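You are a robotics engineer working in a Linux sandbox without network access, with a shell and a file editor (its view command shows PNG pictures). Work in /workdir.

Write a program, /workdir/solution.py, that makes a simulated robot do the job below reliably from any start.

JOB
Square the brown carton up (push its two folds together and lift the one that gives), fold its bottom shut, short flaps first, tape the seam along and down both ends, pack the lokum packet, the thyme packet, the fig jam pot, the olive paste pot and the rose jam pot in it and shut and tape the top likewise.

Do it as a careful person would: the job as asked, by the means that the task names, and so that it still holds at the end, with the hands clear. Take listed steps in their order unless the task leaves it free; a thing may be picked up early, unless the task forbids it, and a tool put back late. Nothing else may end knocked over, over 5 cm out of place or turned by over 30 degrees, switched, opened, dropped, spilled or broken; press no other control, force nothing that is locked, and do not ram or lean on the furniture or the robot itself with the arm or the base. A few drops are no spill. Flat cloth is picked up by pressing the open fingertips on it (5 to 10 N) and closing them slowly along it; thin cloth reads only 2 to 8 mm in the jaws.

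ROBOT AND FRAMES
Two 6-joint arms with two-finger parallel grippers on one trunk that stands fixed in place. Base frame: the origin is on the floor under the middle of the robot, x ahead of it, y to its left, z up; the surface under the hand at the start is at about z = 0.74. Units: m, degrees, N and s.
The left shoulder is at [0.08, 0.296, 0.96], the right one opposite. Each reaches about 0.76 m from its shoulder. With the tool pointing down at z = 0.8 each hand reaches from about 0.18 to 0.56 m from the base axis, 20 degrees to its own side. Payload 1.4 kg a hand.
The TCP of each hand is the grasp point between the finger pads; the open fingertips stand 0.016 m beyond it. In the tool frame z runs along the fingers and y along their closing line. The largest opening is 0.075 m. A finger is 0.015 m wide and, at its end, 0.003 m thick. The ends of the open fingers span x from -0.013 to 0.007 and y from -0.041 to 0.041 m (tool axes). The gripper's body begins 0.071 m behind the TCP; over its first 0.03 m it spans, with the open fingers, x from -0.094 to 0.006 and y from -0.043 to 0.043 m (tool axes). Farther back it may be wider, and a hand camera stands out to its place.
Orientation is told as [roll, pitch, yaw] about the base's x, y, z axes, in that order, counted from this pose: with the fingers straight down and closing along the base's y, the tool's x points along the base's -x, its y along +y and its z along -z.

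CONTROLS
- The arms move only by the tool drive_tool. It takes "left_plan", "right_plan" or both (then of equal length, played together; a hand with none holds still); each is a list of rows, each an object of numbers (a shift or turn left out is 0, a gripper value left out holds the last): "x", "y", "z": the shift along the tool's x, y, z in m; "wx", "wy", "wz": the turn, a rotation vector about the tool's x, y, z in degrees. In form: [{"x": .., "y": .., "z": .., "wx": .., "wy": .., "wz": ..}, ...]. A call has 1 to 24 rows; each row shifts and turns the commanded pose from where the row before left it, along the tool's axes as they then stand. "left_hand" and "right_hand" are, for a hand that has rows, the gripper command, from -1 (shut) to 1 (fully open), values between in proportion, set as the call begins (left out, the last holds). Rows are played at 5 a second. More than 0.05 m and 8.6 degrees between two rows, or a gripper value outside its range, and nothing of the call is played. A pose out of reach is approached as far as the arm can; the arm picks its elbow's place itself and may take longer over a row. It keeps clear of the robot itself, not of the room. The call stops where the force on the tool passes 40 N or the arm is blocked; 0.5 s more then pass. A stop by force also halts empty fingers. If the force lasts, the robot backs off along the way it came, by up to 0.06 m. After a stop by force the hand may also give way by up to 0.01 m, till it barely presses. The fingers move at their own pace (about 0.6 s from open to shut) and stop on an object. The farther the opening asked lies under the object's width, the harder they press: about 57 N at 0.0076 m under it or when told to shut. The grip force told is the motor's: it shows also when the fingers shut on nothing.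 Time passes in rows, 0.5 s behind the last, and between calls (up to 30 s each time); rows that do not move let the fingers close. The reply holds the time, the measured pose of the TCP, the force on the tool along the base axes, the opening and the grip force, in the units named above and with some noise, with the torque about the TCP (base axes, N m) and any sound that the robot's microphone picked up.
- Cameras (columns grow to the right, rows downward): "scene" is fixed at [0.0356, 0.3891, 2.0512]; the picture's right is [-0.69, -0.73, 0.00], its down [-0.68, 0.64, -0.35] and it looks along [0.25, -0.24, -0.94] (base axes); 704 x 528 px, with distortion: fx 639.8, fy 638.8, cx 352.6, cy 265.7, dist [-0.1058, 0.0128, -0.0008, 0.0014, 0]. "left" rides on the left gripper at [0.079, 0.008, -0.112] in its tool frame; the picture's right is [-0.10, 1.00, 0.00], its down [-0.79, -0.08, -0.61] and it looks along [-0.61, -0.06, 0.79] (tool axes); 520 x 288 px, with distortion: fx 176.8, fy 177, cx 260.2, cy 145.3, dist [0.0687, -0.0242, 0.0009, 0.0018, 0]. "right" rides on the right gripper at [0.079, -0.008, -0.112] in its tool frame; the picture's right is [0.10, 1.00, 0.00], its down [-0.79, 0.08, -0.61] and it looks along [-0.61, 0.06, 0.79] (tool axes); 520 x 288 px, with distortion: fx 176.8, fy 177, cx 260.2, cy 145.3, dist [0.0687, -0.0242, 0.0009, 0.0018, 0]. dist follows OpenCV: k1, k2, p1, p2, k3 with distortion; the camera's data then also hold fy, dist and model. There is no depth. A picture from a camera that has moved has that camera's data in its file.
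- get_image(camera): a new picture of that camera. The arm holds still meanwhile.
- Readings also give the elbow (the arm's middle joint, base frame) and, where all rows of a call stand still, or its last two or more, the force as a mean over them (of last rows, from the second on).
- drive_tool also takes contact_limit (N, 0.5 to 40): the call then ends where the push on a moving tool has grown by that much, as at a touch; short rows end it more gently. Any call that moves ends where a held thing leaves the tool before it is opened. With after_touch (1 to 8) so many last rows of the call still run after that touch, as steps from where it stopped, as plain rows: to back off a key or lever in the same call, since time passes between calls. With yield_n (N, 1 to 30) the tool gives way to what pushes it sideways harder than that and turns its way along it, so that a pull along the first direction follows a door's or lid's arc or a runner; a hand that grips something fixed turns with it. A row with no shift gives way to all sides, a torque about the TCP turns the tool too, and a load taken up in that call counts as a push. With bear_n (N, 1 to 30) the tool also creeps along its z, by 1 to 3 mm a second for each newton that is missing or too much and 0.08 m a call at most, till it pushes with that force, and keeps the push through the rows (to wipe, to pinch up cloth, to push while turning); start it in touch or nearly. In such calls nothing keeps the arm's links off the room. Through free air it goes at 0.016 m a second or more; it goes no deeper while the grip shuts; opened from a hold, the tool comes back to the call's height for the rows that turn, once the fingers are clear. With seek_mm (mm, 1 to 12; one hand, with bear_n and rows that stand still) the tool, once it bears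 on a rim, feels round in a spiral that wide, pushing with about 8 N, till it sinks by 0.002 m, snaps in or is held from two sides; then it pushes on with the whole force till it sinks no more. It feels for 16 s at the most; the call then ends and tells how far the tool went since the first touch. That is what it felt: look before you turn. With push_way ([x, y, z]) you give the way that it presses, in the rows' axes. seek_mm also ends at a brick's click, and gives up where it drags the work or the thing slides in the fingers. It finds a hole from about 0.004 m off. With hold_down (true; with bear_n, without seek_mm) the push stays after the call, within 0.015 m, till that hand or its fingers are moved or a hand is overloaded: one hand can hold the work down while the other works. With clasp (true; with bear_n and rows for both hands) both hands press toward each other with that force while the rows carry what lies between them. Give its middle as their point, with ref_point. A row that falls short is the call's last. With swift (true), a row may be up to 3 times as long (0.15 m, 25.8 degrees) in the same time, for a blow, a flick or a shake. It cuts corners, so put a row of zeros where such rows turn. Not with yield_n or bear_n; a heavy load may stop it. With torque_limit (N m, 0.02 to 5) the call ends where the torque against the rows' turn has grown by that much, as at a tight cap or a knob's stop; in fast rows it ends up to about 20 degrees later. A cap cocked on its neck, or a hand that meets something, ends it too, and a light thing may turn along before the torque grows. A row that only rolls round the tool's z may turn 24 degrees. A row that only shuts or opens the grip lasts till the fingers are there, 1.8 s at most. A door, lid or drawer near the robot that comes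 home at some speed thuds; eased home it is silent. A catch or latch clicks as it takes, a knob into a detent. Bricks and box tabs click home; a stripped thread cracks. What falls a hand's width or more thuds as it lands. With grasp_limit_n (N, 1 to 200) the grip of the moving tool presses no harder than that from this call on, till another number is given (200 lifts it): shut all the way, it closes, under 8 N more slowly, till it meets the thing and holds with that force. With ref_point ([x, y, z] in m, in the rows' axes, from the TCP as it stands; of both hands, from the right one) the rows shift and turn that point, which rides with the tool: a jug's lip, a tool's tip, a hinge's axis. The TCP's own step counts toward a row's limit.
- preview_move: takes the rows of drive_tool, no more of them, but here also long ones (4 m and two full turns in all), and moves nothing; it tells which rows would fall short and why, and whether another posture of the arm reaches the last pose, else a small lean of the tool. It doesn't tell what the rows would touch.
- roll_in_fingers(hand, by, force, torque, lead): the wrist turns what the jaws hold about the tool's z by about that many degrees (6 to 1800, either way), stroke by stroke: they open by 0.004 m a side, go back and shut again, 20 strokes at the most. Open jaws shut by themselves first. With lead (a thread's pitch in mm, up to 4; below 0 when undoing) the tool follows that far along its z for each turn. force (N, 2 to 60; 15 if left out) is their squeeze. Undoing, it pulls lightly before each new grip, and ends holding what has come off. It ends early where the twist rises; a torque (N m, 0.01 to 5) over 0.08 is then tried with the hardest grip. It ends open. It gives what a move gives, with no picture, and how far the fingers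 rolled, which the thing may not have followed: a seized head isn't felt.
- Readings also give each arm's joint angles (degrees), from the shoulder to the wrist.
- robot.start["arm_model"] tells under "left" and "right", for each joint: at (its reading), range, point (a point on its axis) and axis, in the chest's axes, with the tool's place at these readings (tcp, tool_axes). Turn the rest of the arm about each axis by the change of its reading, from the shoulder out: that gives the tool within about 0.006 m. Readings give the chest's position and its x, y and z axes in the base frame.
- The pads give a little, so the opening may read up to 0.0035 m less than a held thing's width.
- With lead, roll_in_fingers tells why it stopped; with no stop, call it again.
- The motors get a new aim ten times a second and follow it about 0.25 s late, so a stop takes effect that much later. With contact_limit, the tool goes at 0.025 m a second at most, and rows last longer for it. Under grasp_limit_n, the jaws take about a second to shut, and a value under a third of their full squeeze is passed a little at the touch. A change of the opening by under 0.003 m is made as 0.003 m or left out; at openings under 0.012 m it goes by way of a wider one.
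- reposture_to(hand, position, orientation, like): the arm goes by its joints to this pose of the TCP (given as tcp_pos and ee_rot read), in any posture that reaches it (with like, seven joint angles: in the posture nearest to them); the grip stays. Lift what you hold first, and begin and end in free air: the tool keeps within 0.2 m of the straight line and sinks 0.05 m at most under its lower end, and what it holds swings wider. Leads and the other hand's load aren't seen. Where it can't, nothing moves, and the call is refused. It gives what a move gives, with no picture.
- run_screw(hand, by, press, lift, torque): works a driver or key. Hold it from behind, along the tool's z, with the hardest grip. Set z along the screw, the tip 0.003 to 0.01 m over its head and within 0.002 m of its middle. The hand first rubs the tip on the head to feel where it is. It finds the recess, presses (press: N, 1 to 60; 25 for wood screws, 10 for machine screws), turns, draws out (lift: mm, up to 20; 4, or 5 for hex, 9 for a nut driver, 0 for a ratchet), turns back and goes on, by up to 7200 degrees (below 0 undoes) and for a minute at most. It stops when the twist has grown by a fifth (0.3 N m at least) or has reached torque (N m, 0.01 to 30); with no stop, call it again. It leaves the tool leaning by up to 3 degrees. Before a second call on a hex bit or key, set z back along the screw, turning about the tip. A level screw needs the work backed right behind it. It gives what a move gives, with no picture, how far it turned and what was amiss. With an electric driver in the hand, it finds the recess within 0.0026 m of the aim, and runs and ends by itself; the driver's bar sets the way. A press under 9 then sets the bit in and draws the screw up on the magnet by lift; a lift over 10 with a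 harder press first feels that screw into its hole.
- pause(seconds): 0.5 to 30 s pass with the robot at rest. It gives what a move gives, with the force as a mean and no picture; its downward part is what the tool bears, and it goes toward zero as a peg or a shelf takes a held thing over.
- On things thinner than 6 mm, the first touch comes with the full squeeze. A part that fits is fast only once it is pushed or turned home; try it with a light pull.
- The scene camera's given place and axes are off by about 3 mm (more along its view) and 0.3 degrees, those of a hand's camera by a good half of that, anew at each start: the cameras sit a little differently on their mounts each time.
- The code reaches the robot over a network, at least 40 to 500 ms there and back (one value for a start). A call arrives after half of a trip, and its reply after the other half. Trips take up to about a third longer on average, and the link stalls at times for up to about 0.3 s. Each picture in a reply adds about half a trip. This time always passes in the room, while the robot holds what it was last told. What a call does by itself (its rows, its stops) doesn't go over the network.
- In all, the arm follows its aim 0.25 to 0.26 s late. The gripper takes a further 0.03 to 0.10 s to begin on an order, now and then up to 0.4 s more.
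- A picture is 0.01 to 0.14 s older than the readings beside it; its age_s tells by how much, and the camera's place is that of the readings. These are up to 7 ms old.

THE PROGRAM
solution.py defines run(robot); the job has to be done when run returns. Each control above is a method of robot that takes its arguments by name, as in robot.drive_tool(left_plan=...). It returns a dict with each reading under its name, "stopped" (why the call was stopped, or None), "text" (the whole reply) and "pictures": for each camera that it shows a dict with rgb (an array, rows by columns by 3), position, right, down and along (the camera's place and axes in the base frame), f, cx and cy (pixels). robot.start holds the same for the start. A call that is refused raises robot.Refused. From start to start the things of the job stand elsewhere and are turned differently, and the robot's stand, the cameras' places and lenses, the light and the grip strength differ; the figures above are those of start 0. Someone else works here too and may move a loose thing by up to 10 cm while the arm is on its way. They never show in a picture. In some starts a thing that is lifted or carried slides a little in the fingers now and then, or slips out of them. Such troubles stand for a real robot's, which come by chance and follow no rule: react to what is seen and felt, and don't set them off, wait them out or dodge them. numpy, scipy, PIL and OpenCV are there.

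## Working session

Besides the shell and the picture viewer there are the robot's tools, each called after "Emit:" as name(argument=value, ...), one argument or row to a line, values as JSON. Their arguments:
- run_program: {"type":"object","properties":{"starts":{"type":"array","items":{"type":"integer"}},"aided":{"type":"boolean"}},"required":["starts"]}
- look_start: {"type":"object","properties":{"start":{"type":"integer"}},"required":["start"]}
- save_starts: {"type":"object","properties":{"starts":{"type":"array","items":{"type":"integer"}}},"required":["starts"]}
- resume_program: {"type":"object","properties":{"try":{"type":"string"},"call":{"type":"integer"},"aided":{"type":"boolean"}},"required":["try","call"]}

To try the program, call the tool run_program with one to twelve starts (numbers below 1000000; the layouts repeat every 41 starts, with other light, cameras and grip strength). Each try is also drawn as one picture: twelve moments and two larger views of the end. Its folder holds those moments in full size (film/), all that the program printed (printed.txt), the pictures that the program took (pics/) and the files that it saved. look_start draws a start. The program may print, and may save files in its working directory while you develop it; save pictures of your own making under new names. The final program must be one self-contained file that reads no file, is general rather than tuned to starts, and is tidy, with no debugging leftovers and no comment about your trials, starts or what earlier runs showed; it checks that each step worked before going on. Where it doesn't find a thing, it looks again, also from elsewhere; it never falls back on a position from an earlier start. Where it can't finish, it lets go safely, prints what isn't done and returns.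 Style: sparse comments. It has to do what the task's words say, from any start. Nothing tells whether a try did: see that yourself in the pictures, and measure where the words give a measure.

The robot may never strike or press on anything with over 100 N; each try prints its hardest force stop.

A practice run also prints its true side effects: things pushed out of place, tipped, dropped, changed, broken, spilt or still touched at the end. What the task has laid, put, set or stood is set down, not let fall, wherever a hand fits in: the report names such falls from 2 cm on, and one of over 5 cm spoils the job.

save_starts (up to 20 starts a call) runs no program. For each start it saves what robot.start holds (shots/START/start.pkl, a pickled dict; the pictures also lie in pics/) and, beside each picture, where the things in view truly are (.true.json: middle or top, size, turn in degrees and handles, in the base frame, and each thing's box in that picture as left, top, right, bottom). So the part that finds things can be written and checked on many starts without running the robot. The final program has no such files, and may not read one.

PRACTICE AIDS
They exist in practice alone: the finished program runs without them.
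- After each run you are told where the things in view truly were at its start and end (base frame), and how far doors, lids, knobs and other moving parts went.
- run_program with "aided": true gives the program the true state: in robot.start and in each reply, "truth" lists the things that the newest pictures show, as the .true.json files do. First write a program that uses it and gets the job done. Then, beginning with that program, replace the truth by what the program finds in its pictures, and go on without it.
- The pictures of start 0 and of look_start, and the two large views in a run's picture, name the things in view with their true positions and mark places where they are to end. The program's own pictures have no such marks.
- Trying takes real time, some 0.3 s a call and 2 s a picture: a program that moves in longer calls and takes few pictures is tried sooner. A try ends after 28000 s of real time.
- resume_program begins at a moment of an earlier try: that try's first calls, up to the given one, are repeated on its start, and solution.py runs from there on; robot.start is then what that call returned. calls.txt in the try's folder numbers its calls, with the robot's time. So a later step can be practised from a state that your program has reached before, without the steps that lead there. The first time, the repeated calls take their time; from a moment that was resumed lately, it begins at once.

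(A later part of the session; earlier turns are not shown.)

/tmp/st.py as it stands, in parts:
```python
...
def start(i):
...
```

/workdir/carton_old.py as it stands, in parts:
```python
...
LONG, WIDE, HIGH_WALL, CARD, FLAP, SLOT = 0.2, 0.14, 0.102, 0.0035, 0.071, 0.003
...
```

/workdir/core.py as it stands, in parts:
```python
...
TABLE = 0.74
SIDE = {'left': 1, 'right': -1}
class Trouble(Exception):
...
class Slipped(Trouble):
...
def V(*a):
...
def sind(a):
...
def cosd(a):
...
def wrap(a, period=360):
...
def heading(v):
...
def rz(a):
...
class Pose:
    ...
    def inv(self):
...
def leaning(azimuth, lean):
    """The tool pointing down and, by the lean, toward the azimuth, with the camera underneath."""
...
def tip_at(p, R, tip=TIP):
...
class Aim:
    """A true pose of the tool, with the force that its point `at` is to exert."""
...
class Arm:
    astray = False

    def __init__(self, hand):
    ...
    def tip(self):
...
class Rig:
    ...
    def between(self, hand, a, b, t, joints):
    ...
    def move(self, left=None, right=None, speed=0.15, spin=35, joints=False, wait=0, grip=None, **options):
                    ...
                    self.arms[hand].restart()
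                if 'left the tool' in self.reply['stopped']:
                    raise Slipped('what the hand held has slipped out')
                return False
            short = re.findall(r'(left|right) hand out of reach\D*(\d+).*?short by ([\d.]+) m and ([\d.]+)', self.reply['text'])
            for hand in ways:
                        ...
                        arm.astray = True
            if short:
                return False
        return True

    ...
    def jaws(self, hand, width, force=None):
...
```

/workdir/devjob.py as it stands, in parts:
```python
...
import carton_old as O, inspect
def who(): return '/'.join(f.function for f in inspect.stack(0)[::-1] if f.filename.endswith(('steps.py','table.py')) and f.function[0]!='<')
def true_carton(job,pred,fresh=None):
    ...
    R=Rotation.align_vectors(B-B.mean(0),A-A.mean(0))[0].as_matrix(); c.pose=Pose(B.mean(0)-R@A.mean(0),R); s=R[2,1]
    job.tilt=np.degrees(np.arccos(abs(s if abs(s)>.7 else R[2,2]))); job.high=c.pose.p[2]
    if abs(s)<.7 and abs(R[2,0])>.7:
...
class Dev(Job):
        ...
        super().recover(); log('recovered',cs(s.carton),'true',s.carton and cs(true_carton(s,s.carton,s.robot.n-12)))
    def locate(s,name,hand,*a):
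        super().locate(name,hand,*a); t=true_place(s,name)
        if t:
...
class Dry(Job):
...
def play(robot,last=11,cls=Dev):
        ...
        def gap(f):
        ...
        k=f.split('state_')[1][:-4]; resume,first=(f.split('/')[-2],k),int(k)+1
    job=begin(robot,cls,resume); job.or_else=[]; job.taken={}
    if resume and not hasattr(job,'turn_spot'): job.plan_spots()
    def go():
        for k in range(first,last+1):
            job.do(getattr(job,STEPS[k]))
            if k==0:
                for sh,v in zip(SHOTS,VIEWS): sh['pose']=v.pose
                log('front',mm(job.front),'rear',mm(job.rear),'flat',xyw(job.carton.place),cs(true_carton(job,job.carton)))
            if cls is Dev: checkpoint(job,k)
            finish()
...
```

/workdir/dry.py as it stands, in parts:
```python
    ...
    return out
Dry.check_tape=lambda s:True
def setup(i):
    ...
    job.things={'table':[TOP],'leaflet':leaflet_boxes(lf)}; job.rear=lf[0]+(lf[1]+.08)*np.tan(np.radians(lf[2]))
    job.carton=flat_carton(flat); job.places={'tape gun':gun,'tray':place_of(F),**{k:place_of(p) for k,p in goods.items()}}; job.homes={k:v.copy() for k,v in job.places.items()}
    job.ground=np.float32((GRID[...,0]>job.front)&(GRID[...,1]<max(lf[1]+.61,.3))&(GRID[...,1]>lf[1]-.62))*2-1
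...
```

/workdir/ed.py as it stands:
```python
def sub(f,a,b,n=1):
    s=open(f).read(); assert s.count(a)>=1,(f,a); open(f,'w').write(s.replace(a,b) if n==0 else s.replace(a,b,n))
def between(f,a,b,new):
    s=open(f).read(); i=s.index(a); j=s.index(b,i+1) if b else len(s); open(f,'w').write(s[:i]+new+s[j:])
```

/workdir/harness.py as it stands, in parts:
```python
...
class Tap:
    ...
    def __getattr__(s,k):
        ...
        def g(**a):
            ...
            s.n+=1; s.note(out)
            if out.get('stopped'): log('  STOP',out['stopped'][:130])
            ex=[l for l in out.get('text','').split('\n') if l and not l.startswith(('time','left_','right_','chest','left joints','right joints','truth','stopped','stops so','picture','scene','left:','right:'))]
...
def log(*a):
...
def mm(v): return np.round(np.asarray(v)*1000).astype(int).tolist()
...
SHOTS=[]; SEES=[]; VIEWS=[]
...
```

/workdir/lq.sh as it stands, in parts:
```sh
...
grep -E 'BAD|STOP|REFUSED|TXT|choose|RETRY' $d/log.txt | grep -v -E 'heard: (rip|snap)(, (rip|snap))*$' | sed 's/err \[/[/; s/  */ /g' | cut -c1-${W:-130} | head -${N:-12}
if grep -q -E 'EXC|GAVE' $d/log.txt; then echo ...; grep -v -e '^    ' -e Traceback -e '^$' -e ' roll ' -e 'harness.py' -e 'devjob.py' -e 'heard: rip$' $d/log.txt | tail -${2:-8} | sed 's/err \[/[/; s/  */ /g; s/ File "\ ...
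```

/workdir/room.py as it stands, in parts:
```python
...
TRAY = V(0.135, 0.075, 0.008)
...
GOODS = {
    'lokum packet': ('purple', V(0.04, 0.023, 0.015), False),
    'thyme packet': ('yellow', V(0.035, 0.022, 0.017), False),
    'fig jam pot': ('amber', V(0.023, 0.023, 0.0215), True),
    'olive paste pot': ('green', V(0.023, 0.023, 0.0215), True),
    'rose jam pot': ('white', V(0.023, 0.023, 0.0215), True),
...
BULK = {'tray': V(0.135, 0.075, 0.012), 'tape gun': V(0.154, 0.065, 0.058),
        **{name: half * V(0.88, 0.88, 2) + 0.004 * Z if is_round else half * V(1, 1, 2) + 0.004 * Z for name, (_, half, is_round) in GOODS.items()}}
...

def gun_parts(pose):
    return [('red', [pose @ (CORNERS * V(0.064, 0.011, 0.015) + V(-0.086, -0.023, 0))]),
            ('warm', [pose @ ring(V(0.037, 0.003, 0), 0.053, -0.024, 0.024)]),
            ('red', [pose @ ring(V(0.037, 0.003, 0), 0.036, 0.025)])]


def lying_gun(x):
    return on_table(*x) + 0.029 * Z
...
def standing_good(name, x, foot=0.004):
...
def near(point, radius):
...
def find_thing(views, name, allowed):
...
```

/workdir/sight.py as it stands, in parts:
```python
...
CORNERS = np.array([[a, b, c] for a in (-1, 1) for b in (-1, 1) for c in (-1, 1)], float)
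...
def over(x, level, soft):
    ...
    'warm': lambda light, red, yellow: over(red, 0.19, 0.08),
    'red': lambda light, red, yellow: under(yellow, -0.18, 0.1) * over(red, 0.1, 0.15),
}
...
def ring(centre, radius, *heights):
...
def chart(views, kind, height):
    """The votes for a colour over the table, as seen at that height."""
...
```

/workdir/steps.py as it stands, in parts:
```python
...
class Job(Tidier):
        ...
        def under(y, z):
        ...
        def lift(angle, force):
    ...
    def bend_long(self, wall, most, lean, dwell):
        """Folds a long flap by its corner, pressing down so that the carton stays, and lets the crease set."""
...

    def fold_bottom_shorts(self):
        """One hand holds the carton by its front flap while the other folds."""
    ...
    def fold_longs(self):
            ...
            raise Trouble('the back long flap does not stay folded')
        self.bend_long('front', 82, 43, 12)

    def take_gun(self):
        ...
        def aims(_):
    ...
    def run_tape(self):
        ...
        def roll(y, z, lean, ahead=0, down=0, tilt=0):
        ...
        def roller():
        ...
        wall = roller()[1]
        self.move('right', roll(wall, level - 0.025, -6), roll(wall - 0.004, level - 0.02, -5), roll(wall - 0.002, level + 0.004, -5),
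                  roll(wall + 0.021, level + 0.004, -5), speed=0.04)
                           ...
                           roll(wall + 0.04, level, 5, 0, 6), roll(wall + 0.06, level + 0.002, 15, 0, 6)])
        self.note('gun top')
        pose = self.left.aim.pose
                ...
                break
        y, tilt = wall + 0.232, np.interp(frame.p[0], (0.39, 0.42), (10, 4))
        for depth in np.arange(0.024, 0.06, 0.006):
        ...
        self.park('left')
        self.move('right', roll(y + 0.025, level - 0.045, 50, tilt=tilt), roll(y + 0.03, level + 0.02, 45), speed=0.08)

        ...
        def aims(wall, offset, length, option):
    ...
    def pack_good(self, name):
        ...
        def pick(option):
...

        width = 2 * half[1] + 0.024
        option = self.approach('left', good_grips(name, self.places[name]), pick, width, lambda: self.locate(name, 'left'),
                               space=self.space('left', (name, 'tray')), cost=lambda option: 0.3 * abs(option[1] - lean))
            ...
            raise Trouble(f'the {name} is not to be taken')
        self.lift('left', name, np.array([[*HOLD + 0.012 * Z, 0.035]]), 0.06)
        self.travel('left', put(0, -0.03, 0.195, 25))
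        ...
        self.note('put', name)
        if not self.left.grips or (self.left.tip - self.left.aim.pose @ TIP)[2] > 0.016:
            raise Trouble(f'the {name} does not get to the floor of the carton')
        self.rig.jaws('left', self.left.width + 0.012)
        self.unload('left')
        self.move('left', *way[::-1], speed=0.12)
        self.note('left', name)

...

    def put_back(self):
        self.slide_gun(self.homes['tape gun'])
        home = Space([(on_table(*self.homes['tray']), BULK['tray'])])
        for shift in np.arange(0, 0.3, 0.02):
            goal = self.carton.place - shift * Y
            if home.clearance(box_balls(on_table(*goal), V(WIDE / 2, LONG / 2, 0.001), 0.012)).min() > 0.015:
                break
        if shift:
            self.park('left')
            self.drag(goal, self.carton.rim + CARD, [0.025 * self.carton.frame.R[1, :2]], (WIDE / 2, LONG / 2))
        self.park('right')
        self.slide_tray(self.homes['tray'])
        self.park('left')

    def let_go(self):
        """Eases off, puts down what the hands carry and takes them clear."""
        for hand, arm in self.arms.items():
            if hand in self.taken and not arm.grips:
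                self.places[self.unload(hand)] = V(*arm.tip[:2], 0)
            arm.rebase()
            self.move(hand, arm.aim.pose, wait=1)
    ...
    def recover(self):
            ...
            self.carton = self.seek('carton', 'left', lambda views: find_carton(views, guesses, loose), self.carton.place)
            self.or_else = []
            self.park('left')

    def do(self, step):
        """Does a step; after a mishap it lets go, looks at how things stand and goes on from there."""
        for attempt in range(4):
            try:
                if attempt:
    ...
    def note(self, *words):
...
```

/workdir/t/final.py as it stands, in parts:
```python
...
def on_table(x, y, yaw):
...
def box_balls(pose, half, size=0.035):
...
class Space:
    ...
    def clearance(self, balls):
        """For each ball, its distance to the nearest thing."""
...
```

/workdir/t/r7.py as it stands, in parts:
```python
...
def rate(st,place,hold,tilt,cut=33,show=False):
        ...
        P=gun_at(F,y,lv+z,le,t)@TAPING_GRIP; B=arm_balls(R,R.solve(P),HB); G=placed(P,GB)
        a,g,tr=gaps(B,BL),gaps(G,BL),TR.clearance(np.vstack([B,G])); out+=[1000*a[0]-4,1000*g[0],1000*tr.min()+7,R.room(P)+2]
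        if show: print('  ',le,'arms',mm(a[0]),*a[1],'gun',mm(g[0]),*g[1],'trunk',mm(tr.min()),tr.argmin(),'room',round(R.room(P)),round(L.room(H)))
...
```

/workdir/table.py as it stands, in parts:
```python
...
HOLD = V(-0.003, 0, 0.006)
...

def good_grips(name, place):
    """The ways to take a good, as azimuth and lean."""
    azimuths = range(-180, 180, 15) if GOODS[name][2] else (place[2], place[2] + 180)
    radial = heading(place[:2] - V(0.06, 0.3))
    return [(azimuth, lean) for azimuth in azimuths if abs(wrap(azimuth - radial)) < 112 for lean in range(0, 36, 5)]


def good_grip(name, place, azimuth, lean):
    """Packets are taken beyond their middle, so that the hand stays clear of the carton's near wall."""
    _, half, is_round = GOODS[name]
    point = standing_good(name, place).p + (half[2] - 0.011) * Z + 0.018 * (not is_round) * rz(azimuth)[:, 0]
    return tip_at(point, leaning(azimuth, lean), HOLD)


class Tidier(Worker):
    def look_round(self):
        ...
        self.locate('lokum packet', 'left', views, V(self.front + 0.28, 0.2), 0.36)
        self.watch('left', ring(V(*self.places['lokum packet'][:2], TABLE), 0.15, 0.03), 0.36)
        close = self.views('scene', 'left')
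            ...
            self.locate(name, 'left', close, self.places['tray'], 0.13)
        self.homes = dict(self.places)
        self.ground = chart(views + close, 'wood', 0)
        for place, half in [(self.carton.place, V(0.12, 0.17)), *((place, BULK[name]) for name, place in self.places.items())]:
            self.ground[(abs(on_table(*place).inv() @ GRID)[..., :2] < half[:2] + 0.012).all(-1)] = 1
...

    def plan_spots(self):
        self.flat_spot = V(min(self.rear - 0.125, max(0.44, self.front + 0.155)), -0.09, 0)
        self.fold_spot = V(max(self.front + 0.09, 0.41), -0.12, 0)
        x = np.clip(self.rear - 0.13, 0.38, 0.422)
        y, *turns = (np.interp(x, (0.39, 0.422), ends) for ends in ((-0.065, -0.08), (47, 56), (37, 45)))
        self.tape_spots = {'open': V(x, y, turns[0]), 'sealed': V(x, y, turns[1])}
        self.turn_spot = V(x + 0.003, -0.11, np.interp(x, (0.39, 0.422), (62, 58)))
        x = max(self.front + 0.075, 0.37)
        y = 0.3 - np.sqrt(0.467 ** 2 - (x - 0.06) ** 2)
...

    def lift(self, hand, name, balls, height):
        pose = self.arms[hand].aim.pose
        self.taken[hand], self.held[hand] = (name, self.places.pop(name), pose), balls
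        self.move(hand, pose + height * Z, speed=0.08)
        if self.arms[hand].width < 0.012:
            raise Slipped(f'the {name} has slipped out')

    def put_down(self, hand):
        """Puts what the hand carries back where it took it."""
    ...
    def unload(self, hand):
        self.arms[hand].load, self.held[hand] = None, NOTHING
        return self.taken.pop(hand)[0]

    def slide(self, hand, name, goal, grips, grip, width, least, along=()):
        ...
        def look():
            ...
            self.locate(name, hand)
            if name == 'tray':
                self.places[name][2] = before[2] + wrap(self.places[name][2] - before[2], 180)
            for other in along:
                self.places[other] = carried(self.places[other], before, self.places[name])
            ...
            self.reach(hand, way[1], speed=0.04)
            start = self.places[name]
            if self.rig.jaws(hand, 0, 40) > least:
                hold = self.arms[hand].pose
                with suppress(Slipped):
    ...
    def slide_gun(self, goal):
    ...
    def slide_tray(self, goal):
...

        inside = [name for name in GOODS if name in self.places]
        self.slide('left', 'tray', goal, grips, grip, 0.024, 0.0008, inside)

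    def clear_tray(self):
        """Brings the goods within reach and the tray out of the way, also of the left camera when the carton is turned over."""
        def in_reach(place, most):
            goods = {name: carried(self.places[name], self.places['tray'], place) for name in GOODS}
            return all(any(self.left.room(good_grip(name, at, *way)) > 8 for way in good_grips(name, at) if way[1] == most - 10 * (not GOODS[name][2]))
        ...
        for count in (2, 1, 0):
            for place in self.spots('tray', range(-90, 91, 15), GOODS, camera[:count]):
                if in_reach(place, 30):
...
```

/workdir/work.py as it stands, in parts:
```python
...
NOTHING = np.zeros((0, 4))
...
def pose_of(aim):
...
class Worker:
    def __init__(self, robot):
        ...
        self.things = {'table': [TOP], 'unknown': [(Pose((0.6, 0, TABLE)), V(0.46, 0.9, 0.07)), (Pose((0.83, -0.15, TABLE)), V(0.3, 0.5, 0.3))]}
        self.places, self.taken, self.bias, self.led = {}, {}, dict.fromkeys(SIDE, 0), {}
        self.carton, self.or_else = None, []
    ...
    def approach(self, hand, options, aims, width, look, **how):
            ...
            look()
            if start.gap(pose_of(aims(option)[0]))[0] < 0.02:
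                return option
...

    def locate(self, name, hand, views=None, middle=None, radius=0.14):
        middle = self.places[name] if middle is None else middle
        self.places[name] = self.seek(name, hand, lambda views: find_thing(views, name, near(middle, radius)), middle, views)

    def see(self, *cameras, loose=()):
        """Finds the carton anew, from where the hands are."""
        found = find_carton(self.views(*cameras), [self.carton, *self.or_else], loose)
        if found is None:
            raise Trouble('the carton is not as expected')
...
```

```bash
cd /workdir && sed -i 's/out+=\[1000\*a\[0\]-4,1000\*g\[0\],/out+=[1000*a[0]-26,1000*g[0]+(8 if g[1][1]<20 else -4),/' t/r7.py && cat > t/r8.py <<'E'
import sys; sys.path.insert(0,'/workdir/t')
from r7 import *
P=[V(0,0,0),V(.008,.008,-3),V(-.008,-.008,3),V(-.008,.008,-3),V(-.008,.008,3)]
for st,xs,hs in (('sealed',(.422,.39),range(33,56,3)),('open',(.422,.39),range(44,63,3))):
  for x in xs:
    res=[]
    for y,h,az,lean,t in product((-.065,-.08,-.1),hs,(-150,-165,-180),(52,),(4,10)):
        if rate(st,V(x,y,h),(az,lean,0,-.025,0),t)<-12: continue
        res.append((round(min(rate(st,V(x,y,h)+p,(az,lean,0,-.025,0),t) for p in P)),y,h,az,t))
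    res.sort(reverse=True); print(st,x,res[:7]); print('   az150',[r for r in res if r[3]==-150][:3],' y-.08',[r for r in res if r[1]==-.08][:3])
E
OMP_NUM_THREADS=1 python t/r8.py | sed 's/, /,/g'
```

```text
sealed 0.422 [(10,-0.1,51,-150,4),(9,-0.08,51,-150,4),(8,-0.065,51,-150,4),(6,-0.065,54,-150,4),(6,-0.065,54,-165,4),(6,-0.08,54,-150,4),(6,-0.08,54,-165,4)]
   az150 [(10,-0.1,51,-150,4),(9,-0.08,51,-150,4),(8,-0.065,51,-150,4)]  y-.08 [(9,-0.08,51,-150,4),(6,-0.08,54,-150,4),(6,-0.08,54,-165,4)]
sealed 0.39 [(-4,-0.1,42,-150,4),(-7,-0.08,48,-150,10),(-7,-0.1,48,-150,10),(-8,-0.065,48,-150,10),(-8,-0.08,45,-150,4),(-9,-0.1,45,-150,4),(-10,-0.065,45,-150,4)]
   az150 [(-4,-0.1,42,-150,4),(-7,-0.08,48,-150,10),(-7,-0.1,48,-150,10)]  y-.08 [(-7,-0.08,48,-150,10),(-8,-0.08,45,-150,4),(-11,-0.08,42,-150,4)]
open 0.422 [(7,-0.1,62,-150,10),(6,-0.1,62,-165,10),(5,-0.08,62,-150,10),(4,-0.065,62,-150,10),(3,-0.065,56,-150,4),(3,-0.08,56,-150,4),(3,-0.1,56,-150,4)]
   az150 [(7,-0.1,62,-150,10),(5,-0.08,62,-150,10),(4,-0.065,62,-150,10)]  y-.08 [(5,-0.08,62,-150,10),(3,-0.08,56,-150,4),(1,-0.08,62,-165,10)]
open 0.39 [(-14,-0.08,47,-150,4),(-14,-0.1,47,-150,4),(-16,-0.065,53,-150,10),(-16,-0.08,53,-150,10),(-16,-0.1,53,-150,10),(-18,-0.065,47,-150,4),(-18,-0.1,53,-180,10)]
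   az150 [(-14,-0.08,47,-150,4),(-14,-0.1,47,-150,4),(-16,-0.065,53,-150,10)]  y-.08 [(-14,-0.08,47,-150,4),(-16,-0.08,53,-150,10),(-20,-0.08,53,-165,10)]
```

```bash
cd /workdir && cp steps.py old/steps_075.py && cp table.py old/table_075.py && cat > t/e1.py <<'E'
import sys; sys.path.insert(0,'/workdir')
from ed import *
# gun finder
sub('sight.py',"    'red': lambda light","    'pink': lambda light, red, yellow: under(yellow, -0.14, 0.06) * over(red, -0.3, 0.1),\n    'red': lambda light")
between('room.py','def gun_parts(','def lying_gun','''def gun_parts(pose):
    return [('pink', [pose @ (CORNERS * V(0.064, 0.011, 0.015) + V(-0.086, -0.023, 0))]),
            ('pink', [pose @ ring(V(0.037, 0.003, 0), 0.036, 0.025)])]


''')
# spots
sub('table.py',"((-0.065, -0.08), (47, 56), (37, 45))","((-0.07, -0.08), (47, 56), (43, 50))")
sub('steps.py',"np.interp(frame.p[0], (0.39, 0.42), (10, 4))","np.interp(frame.p[0], (0.39, 0.42), (7, 4))")
# over the edge
between('steps.py',"        self.move('right', roll(wall, level - 0.025, -6), roll(wall - 0.004","        self.note('gun top')",'''        self.move('right', roll(wall, level - 0.025, -6), speed=0.04)
        for _ in range(3):
            self.move('right', roll(wall - 0.004, level - 0.02, -5), roll(wall - 0.002, level + 0.004, -5), speed=0.04)
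            for _ in range(4):
                self.follow(drag=1, right=[roll(wall + 0.023, level + 0.004, -5)])
                if roller()[1] > wall + 0.02:
                    break
            self.follow(drag=2, right=[roll(wall + 0.028, level, -5, 0, 5.5)])
            if roller()[2] > level - 0.008:
                break
        else:
            raise Trouble('the roller does not get over the edge')
        self.follow(drag=2, right=[roll(wall + 0.042, level, 5, 0, 6), roll(wall + 0.06, level + 0.002, 15, 0, 6)])
''')
# hold the back flap down
sub('steps.py',"        self.bend_long('front', 82, 43, 12)\n",'''        if self.carton.stance == 'sealed' or self.carton.flaps['front'] > 15:
            self.press_back_flap()
            self.bend_long('front', 82, 43, 12)
            self.move('right', pose := self.right.aim.pose, pose + 0.07 * Z, speed=0.1)
            self.carton = self.carton.but(back=53)
        else:
            self.bend_long('front', 82, 43, 12)
''')
sub('steps.py',"    def fold_bottom_shorts(self):",'''    def press_back_flap(self):
        """Keeps the short flaps, which lie under the back flap, out of the front flap's way."""
        def press(angle, force=0, up=0):
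            point = V(0.028, -0.04, self.carton.rim + CARD + 0.042 * cosd(angle) / sind(angle) + up)
            return Aim(self.carton.frame @ tip_at(point, leaning(10, 17)), -force * Z)

        self.approach('right', [0], lambda _: [press(50, up=0.03)], 0, lambda: self.see('scene', 'right'))
        self.reach('right', press(50, up=0.008).pose)
        self.move('right', press(60, 1), press(75, 3), press(88, 6), speed=0.05)
        self.carton = self.carton.but(back=88, far=90, near=90)

    def fold_bottom_shorts(self):''')
# silent slips
sub('core.py',"    astray = False\n","    astray, carries = False, 0\n")
sub('core.py',"""                if 'left the tool' in self.reply['stopped']:
                    raise Slipped('what the hand held has slipped out')
                return False
""","""                if 'left the tool' in self.reply['stopped']:
                    raise Slipped('what the hand held has slipped out')
                return False
""")
sub('core.py',"""            if short:
                return False
""","""            if any(self.arms[hand].width < 0.5 * self.arms[hand].carries for hand in ways):
                raise Slipped('what the hand held has slipped out')
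            if short:
                return False
""")
between('table.py',"    def lift(self","    def put_down",'''    def lift(self, hand, name, balls, height):
        arm = self.arms[hand]
        self.homes.setdefault(name, self.places[name])
        self.taken[hand], self.held[hand], arm.carries = (name, self.places.pop(name), arm.aim.pose), balls, arm.width
        self.move(hand, arm.aim.pose + height * Z, speed=0.08)

''')
sub('table.py',"        self.arms[hand].load, self.held[hand] = None, NOTHING\n","        self.arms[hand].load, self.arms[hand].carries, self.held[hand] = None, 0, NOTHING\n")
sub('table.py',"        self.homes = dict(self.places)\n","")
sub('work.py',"self.places, self.taken, self.bias, self.led = {}, {}, dict.fromkeys(SIDE, 0), {}","self.places, self.homes, self.taken, self.lost = {}, {}, {}, {}\n        self.bias, self.led = dict.fromkeys(SIDE, 0), {}")
sub('table.py',"            start = self.places[name]\n","            start = self.places[name]\n            self.homes.setdefault(name, start)\n")
sub('table.py',"""            if name == 'tray':
                self.places[name][2] = before[2] + wrap(self.places[name][2] - before[2], 180)
""","")
between('work.py',"    def locate(","    def see(",'''    def locate(self, name, hand, views=None, middle=None, radius=0.14):
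        middle = self.places[name] if middle is None else middle
        place = self.seek(name, hand, lambda views: find_thing(views, name, near(middle, radius)), middle, views)
        if name in self.places and name != 'tape gun':
            place[2] += 180 * round((self.places[name][2] - place[2]) / 180)
        self.places[name] = place

''')
sub('work.py',"            if start.gap(pose_of(aims(option)[0]))[0] < 0.02:","            if (V(*start.gap(pose_of(aims(option)[0]))) < (0.02, 15)).all():")
between('table.py',"def good_grips(","class Tidier",'''def good_grips(name, place):
    """The ways to take a good, as azimuth and lean; a packet's azimuth counts from its length."""
    radial = heading(place[:2] - V(0.06, 0.3))
    return list(product(radial + np.arange(-105, 106, 15) if GOODS[name][2] else (0, 180), range(0, 36, 5)))


def good_grip(name, place, azimuth, lean):
    """Packets are taken beyond their middle, so that the hand stays clear of the carton's near wall."""
    _, half, is_round = GOODS[name]
    azimuth += place[2] * (not is_round)
    point = standing_good(name, place).p + (half[2] - 0.011) * Z + 0.018 * (not is_round) * rz(azimuth)[:, 0]
    return tip_at(point, leaning(azimuth, lean), HOLD)


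''')
between('table.py',"        self.watch('left', ring(V(*self.places['lokum packet'][:2]","        for place, half in",'''        self.ground = chart(views + self.find_goods(self.places['lokum packet'], GOODS, views), 'wood', 0)
''')
sub('table.py',"    def plan_spots(self):",'''    def find_goods(self, middle, names, views=()):
        """Finds the tray and these goods on it. Gives the new views that this took."""
        self.watch('left', ring(V(*middle[:2], TABLE), 0.15, 0.03), 0.36)
        close = self.views('scene', 'left')
        self.locate('tray', 'left', [*views, *close], middle, 0.12)
        for name in names:
            self.locate(name, 'left', close, self.places['tray'], 0.13)
        return close

    def on_tray(self):
        frame = on_table(*self.places['tray']).inv()
        return [name for name in GOODS if name in self.places and (abs(frame @ V(*self.places[name][:2], TABLE)) < TRAY).all()]

    def plan_spots(self):''')
sub('table.py',"        inside = [name for name in GOODS if name in self.places]\n","        inside = self.on_tray()\n")
sub('table.py',"place) for name in GOODS}","place) for name in self.on_tray()}")
sub('table.py',"range(-90, 91, 15), GOODS, camera[:count]","range(-90, 91, 15), self.on_tray(), camera[:count]")
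between('steps.py',"        width = 2 * half[1] + 0.024\n","        self.lift('left', name","""        def options(skip):
            return dict(hand='left', options=good_grips(name, self.places[name]), aims=pick, width=2 * half[1] + 0.024,
                        space=self.space('left', (*skip, 'tray')), cost=lambda option: 0.3 * abs(option[1] - lean))

        if self.choose(**options(GOODS)) is None and name in self.on_tray():
            self.find_goods(self.places['tray'], self.on_tray())
            self.clear_tray()
        option = self.approach(look=lambda: self.locate(name, 'left'), **options([name] if self.choose(**options([name])) else GOODS))
        self.reach('left', pick(option)[0])
        self.move('left', pick(option)[1], speed=0.07, wait=1)
        if not 0.026 < self.rig.jaws('left', 0, 12) < 0.052:
            raise Trouble(f'the {name} is not to be taken')
""")
sub('steps.py',"        if not self.left.grips or (self.left.tip","        if (self.left.tip")
sub('steps.py',"""        self.rig.jaws('left', self.left.width + 0.012)
        self.unload('left')
""","""        self.unload('left')
        self.rig.jaws('left', self.left.width + 0.012)
""")
between('steps.py',"    def put_back(self):","    def let_go",'''    def put_back(self):
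        self.slide_gun(self.homes['tape gun'])
        if 'tray' in self.homes:
            home = Space([(on_table(*self.homes['tray']), BULK['tray'])])
            for shift in np.arange(0, 0.3, 0.02):
                goal = self.carton.place - shift * Y
                if home.clearance(box_balls(on_table(*goal), V(WIDE / 2, LONG / 2, 0.001), 0.012)).min() > 0.015:
                    break
            if shift:
                self.park('left')
                self.drag(goal, self.carton.rim + CARD, [0.025 * self.carton.frame.R[1, :2]], (WIDE / 2, LONG / 2))
            self.park('right')
            self.slide_tray(self.homes['tray'])
        for hand in SIDE:
            self.park(hand)

''')
sub('steps.py',"                self.places[self.unload(hand)] = V(*arm.tip[:2], 0)\n","""                name, place, _ = self.taken[hand]
                self.places[name] = V(*(place + arm.tip)[:2] / 2, place[2])
                self.lost[self.unload(hand)] = hand, 0.15 + np.hypot(*(place - arm.tip)[:2]) / 2
""")
sub('steps.py',"""            self.or_else = []
            self.park('left')
""","""            self.or_else = []
            for name, (hand, radius) in list(self.lost.items()):
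                self.watch(hand, ring(V(*self.places[name][:2], TABLE), 0.7 * radius, 0.03), 0.35)
                self.locate(name, hand, radius=radius)
                del self.lost[name]
            self.park('left')
""")
sub('table.py',"        return self.taken.pop(hand)[0]","        return self.taken.pop(hand)[0]")
# dev
sub('devjob.py',"def locate(s,name,hand,*a):\n        super().locate(name,hand,*a)","def approach(s,hand,options,*a,**k):\n        r=super().approach(hand,options,*a,**k)\n        if len(options)>1: log('opt',who().split('/')[-1],np.round(r,2).tolist())\n        return r\n    def locate(s,name,hand,*a,**k):\n        super().locate(name,hand,*a,**k)")
sub('devjob.py',"job.or_else=[]; job.taken={}","job.or_else=[]; job.taken={}; job.lost={}")
sub('devjob.py',"    if resume and not hasattr(job,'turn_spot'): job.plan_spots()","    if resume: job.plan_spots()")
sub('devjob.py',"                for sh,v in zip(SHOTS,VIEWS): sh['pose']=v.pose\n","                for sh,v in zip(SHOTS,VIEWS): sh['pose']=v.pose\n                VIEWS[:]=[None]*40; v=None\n")
sub('devjob.py',"np.arccos(abs(s if abs(s)>.7 else R[2,2]))","np.arccos(min(1,abs(s if abs(s)>.7 else R[2,2])))")
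sub('harness.py',"            if out.get('stopped'): log","            if getattr(s,'job',None) and k=='drive_tool':\n                for h in s.job.taken: log('  w',h[0],out[h+'_gripper_width'],out[h+'_grip_force'],mm(out[h+'_tcp_pos']),len(a.get(h+'_plan',[])))\n            if out.get('stopped'): log")
sub('devjob.py',"    def go():\n","    job.robot.job=job\n    if resume: VIEWS[:]=[None]*40\n    def go():\n")
sub('dry.py',"job.homes={k:v.copy() for k,v in job.places.items()}","job.homes={}")
sub('dry.py',"Dry.check_tape=lambda s:True","Dry.check_tape=lambda s:True; Dry.find_goods=lambda *a:[]")
sub('lq.sh',"-e ' roll '","-e ' roll ' -e '  w '")
E
python t/e1.py && (OMP_NUM_THREADS=1 timeout 550 python dry.py 123456789ab 075_start14 075_start0 2>&1 | tail -30) & sleep 2; (OMP_NUM_THREADS=1 timeout 550 python dry.py 123456789ab 075_start8 075_start6 2>&1 | tail -30); wait
```

```text
layout 075_start14 front 318 rear 754
Traceback (most recent call last):
  File "/workdir/dry.py", line 69, in <module>
    for h in SIDE: job.park(h)
                   ~~~~~~~~^^^
  File "/workdir/work.py", line 201, in park
    self.travel(hand, poses[np.argmin(costs)], None if hand in self.taken else 0, margin=0.03)
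    ~~~~~~~~~~~^^^^^^^^^^^^^^^^^^^^^^^^^^^^^^^^^^^^^^^^^^^^^^^^^^^^^^^^^^^^^^^^^^^^^^^^^^^^^^^
  File "/workdir/work.py", line 92, in travel
    if self.move(hand, *map(arm.forward, way), joints=True, speed=0.22, spin=40, grip=grip):
       ~~~~~~~~~^^^^^^^^^^^^^^^^^^^^^^^^^^^^^^^^^^^^^^^^^^^^^^^^^^^^^^^^^^^^^^^^^^^^^^^^^^^
  File "/workdir/work.py", line 50, in move
    return self.rig.move(**{hand: list(aims)}, **options)
           ~~~~~~~~~~~~~^^^^^^^^^^^^^^^^^^^^^^^^^^^^^^^^^
  File "/workdir/dry.py", line 43, in move
    out=_move(g,left,right,**k)
  File "/workdir/core.py", line 349, in move
    self.take(self.robot.drive_tool(**call, **options))
              ~~~~~~~~~~~~~~~~~~~~~^^^^^^^^^^^^^^^^^^^
  File "/workdir/harness.py", line 18, in g
    for h in s.job.taken: log('  w',h[0],out[h+'_gripper_width'],out[h+'_grip_force'],mm(out[h+'_tcp_pos']),len(a.get(h+'_plan',[])))
             ^^^^^^^^^^^
AttributeError: 'function' object has no attribute 'taken'
layout 075_start8 front 130 rear 522
Traceback (most recent call last):
  File "/workdir/dry.py", line 69, in <module>
    for h in SIDE: job.park(h)
                   ~~~~~~~~^^^
  File "/workdir/work.py", line 201, in park
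    self.travel(hand, poses[np.argmin(costs)], None if hand in self.taken else 0, margin=0.03)
    ~~~~~~~~~~~^^^^^^^^^^^^^^^^^^^^^^^^^^^^^^^^^^^^^^^^^^^^^^^^^^^^^^^^^^^^^^^^^^^^^^^^^^^^^^^
  File "/workdir/work.py", line 92, in travel
    if self.move(hand, *map(arm.forward, way), joints=True, speed=0.22, spin=40, grip=grip):
       ~~~~~~~~~^^^^^^^^^^^^^^^^^^^^^^^^^^^^^^^^^^^^^^^^^^^^^^^^^^^^^^^^^^^^^^^^^^^^^^^^^^^
  File "/workdir/work.py", line 50, in move
    return self.rig.move(**{hand: list(aims)}, **options)
           ~~~~~~~~~~~~~^^^^^^^^^^^^^^^^^^^^^^^^^^^^^^^^^
  File "/workdir/dry.py", line 43, in move
    out=_move(g,left,right,**k)
  File "/workdir/core.py", line 349, in move
    self.take(self.robot.drive_tool(**call, **options))
              ~~~~~~~~~~~~~~~~~~~~~^^^^^^^^^^^^^^^^^^^
  File "/workdir/harness.py", line 18, in g
    for h in s.job.taken: log('  w',h[0],out[h+'_gripper_width'],out[h+'_grip_force'],mm(out[h+'_tcp_pos']),len(a.get(h+'_plan',[])))
             ^^^^^^^^^^^
AttributeError: 'function' object has no attribute 'taken'
```

```bash
cd /workdir && cat > t/e1.py <<'E'
import sys; sys.path.insert(0,'/workdir')
from ed import *
sub('harness.py',"getattr(s,'job',None)","s.__dict__.get('job')")
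sub('steps.py',"if hand in self.taken and not arm.grips:","if hand in self.taken and not (arm.grips and arm.width > 0.5 * arm.carries):")
E
python t/e1.py && (OMP_NUM_THREADS=1 timeout 550 python dry.py 123456789ab 075_start14 075_start0 2>&1 | tail -16) & sleep 2; (OMP_NUM_THREADS=1 timeout 550 python dry.py 123456789ab 075_start8 075_start6 2>&1 | tail -20); wait
```

```text
layout 075_start8 front 130 rear 522
   tray (385 195 19.2) (366 235 19.2)
   TRUNKl square_up/open_flat/pin 6 17 [195, -77, 902] [-111, 66, 3]
   TRUNKl square_up/open_flat 6 17 [195, -77, 902] [-111, 36, 3]
   TRUNKr square_up/stand_up -3 14 [162, -50, 902] [-136, -40, 114]
   TRUNKr tape/run_tape -17 43 [26, 33, 1050] [18, 289, 264]
   LEAFr tape/run_tape -12 27 [555, -243, 861] [18, -200, 224]
   TRUNKr tape/run_tape -15 18 [158, 8, 888] [39, 262, 146]
   time 1069
layout 075_start6 front 166 rear 556
   tray (524 236 56.9) (524 236 146.9)
   TRUNKr square_up/stand_up 3 16 [171, -80, 920] [-138, -40, 124]
   LEAFr tape/run_tape 0 27 [619, -213, 931] [18, -200, 294]
   TRUNKr tape/run_tape -5 17 [35, 3, 1037] [18, 289, 260]
   LEAFr tape/run_tape -20 27 [604, -233, 861] [18, -200, 224]
   TRUNKr tape/run_tape -18 12 [152, 70, 890] [35, 257, 139]
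   time 1013
layout 075_start14 front 318 rear 754
   tray (536 3 89.2) (516 224 164.2)
   TRUNKr tape/run_tape -5 17 [35, 3, 1037] [18, 289, 260]
   TRUNKr tape/run_tape -18 12 [152, 70, 890] [35, 257, 139]
   time 1100
layout 075_start0 front 170 rear 582
   tray (426 308 67.9) (427 308 52.9)
   TRUNKr tape/run_tape -5 17 [35, 3, 1037] [18, 289, 260]
   LEAFr tape/run_tape -11 27 [604, -233, 861] [18, -200, 224]
   TRUNKr tape/run_tape -18 12 [152, 70, 890] [35, 257, 139]
   time 1041
```

```bash
cd /workdir && cat > t/e1.py <<'E'
import sys; sys.path.insert(0,'/workdir')
from ed import *
between('table.py',"        x = np.clip(self.rear - 0.13, 0.38, 0.422)","        x = max(self.front",'''        x, y, *turns = (np.interp(self.rear, (0.51, 0.55, 0.6), values) for values in (
            (0.38, 0.418, 0.422), (-0.065, -0.08, -0.08), (45, 55, 56), (39, 46, 48), (63, 58, 58)))
        self.tape_spots = {'open': V(x, y, turns[0]), 'sealed': V(x, y, turns[1])}
        self.turn_spot = V(x + 0.003, -0.11, turns[2])
''')
sub('steps.py',"roll(y + 0.025, level - 0.045, 50, tilt=tilt), roll(y + 0.03, level + 0.02, 45), speed=0.08)","roll(y + 0.02, level - 0.04, 47, tilt=tilt), roll(y + 0.028, level + 0.02, 42), speed=0.08)")
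E
python t/e1.py && (OMP_NUM_THREADS=1 timeout 550 python dry.py 123456789ab 075_start14 075_start0 2>&1 | tail -16) & sleep 2; (OMP_NUM_THREADS=1 timeout 550 python dry.py 123456789ab 075_start8 075_start6 2>&1 | tail -20); wait
```

```text
layout 075_start8 front 130 rear 522
   tray (385 195 19.2) (366 235 19.2)
   TRUNKl square_up/open_flat/pin 6 17 [195, -77, 902] [-111, 66, 3]
   TRUNKl square_up/open_flat 6 17 [195, -77, 902] [-111, 36, 3]
   TRUNKr square_up/stand_up -3 14 [162, -50, 902] [-136, -40, 114]
   TRUNKr tape/run_tape -19 43 [24, 31, 1050] [18, 289, 264]
   LEAFr tape/run_tape -5 27 [548, -249, 861] [18, -200, 224]
   TRUNKr tape/run_tape -13 12 [153, 124, 895] [41, 257, 139]
   ARMS tape/run_tape 0
   time 1063
layout 075_start6 front 166 rear 556
   tray (524 236 56.9) (524 236 146.9)
   TRUNKr square_up/stand_up 3 16 [171, -80, 920] [-138, -40, 124]
   LEAFr tape/run_tape 5 27 [613, -216, 931] [18, -200, 294]
   TRUNKr tape/run_tape -8 17 [32, 9, 1039] [18, 289, 262]
   LEAFr tape/run_tape -8 27 [590, -244, 861] [18, -200, 224]
   TRUNKr tape/run_tape -13 12 [160, 87, 891] [36, 257, 140]
   time 1015
layout 075_start14 front 318 rear 754
   tray (536 3 89.2) (516 224 164.2)
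   TRUNKr tape/run_tape -5 17 [35, 3, 1037] [18, 289, 260]
   TRUNKr tape/run_tape -15 12 [158, 79, 891] [35, 257, 140]
   time 1100
layout 075_start0 front 170 rear 582
   tray (426 308 67.9) (427 308 52.9)
   TRUNKr tape/run_tape -6 17 [34, 6, 1037] [18, 289, 261]
   LEAFr tape/run_tape -4 27 [595, -241, 861] [18, -200, 224]
   TRUNKr tape/run_tape -14 12 [158, 82, 891] [35, 257, 140]
   time 1046
```

```bash
cd /workdir && wc -l core.py carton.py plan.py sight.py eyes.py room.py work.py table.py steps.py && tail -3 /tmp/mem.log
```

```text
   400 core.py
    59 carton.py
    97 plan.py
   283 sight.py
   133 eyes.py
   175 room.py
   268 work.py
   251 table.py
   699 steps.py
  2365 total
09:23:32 365 1
09:24:32 362 1
09:25:32 357 1
```

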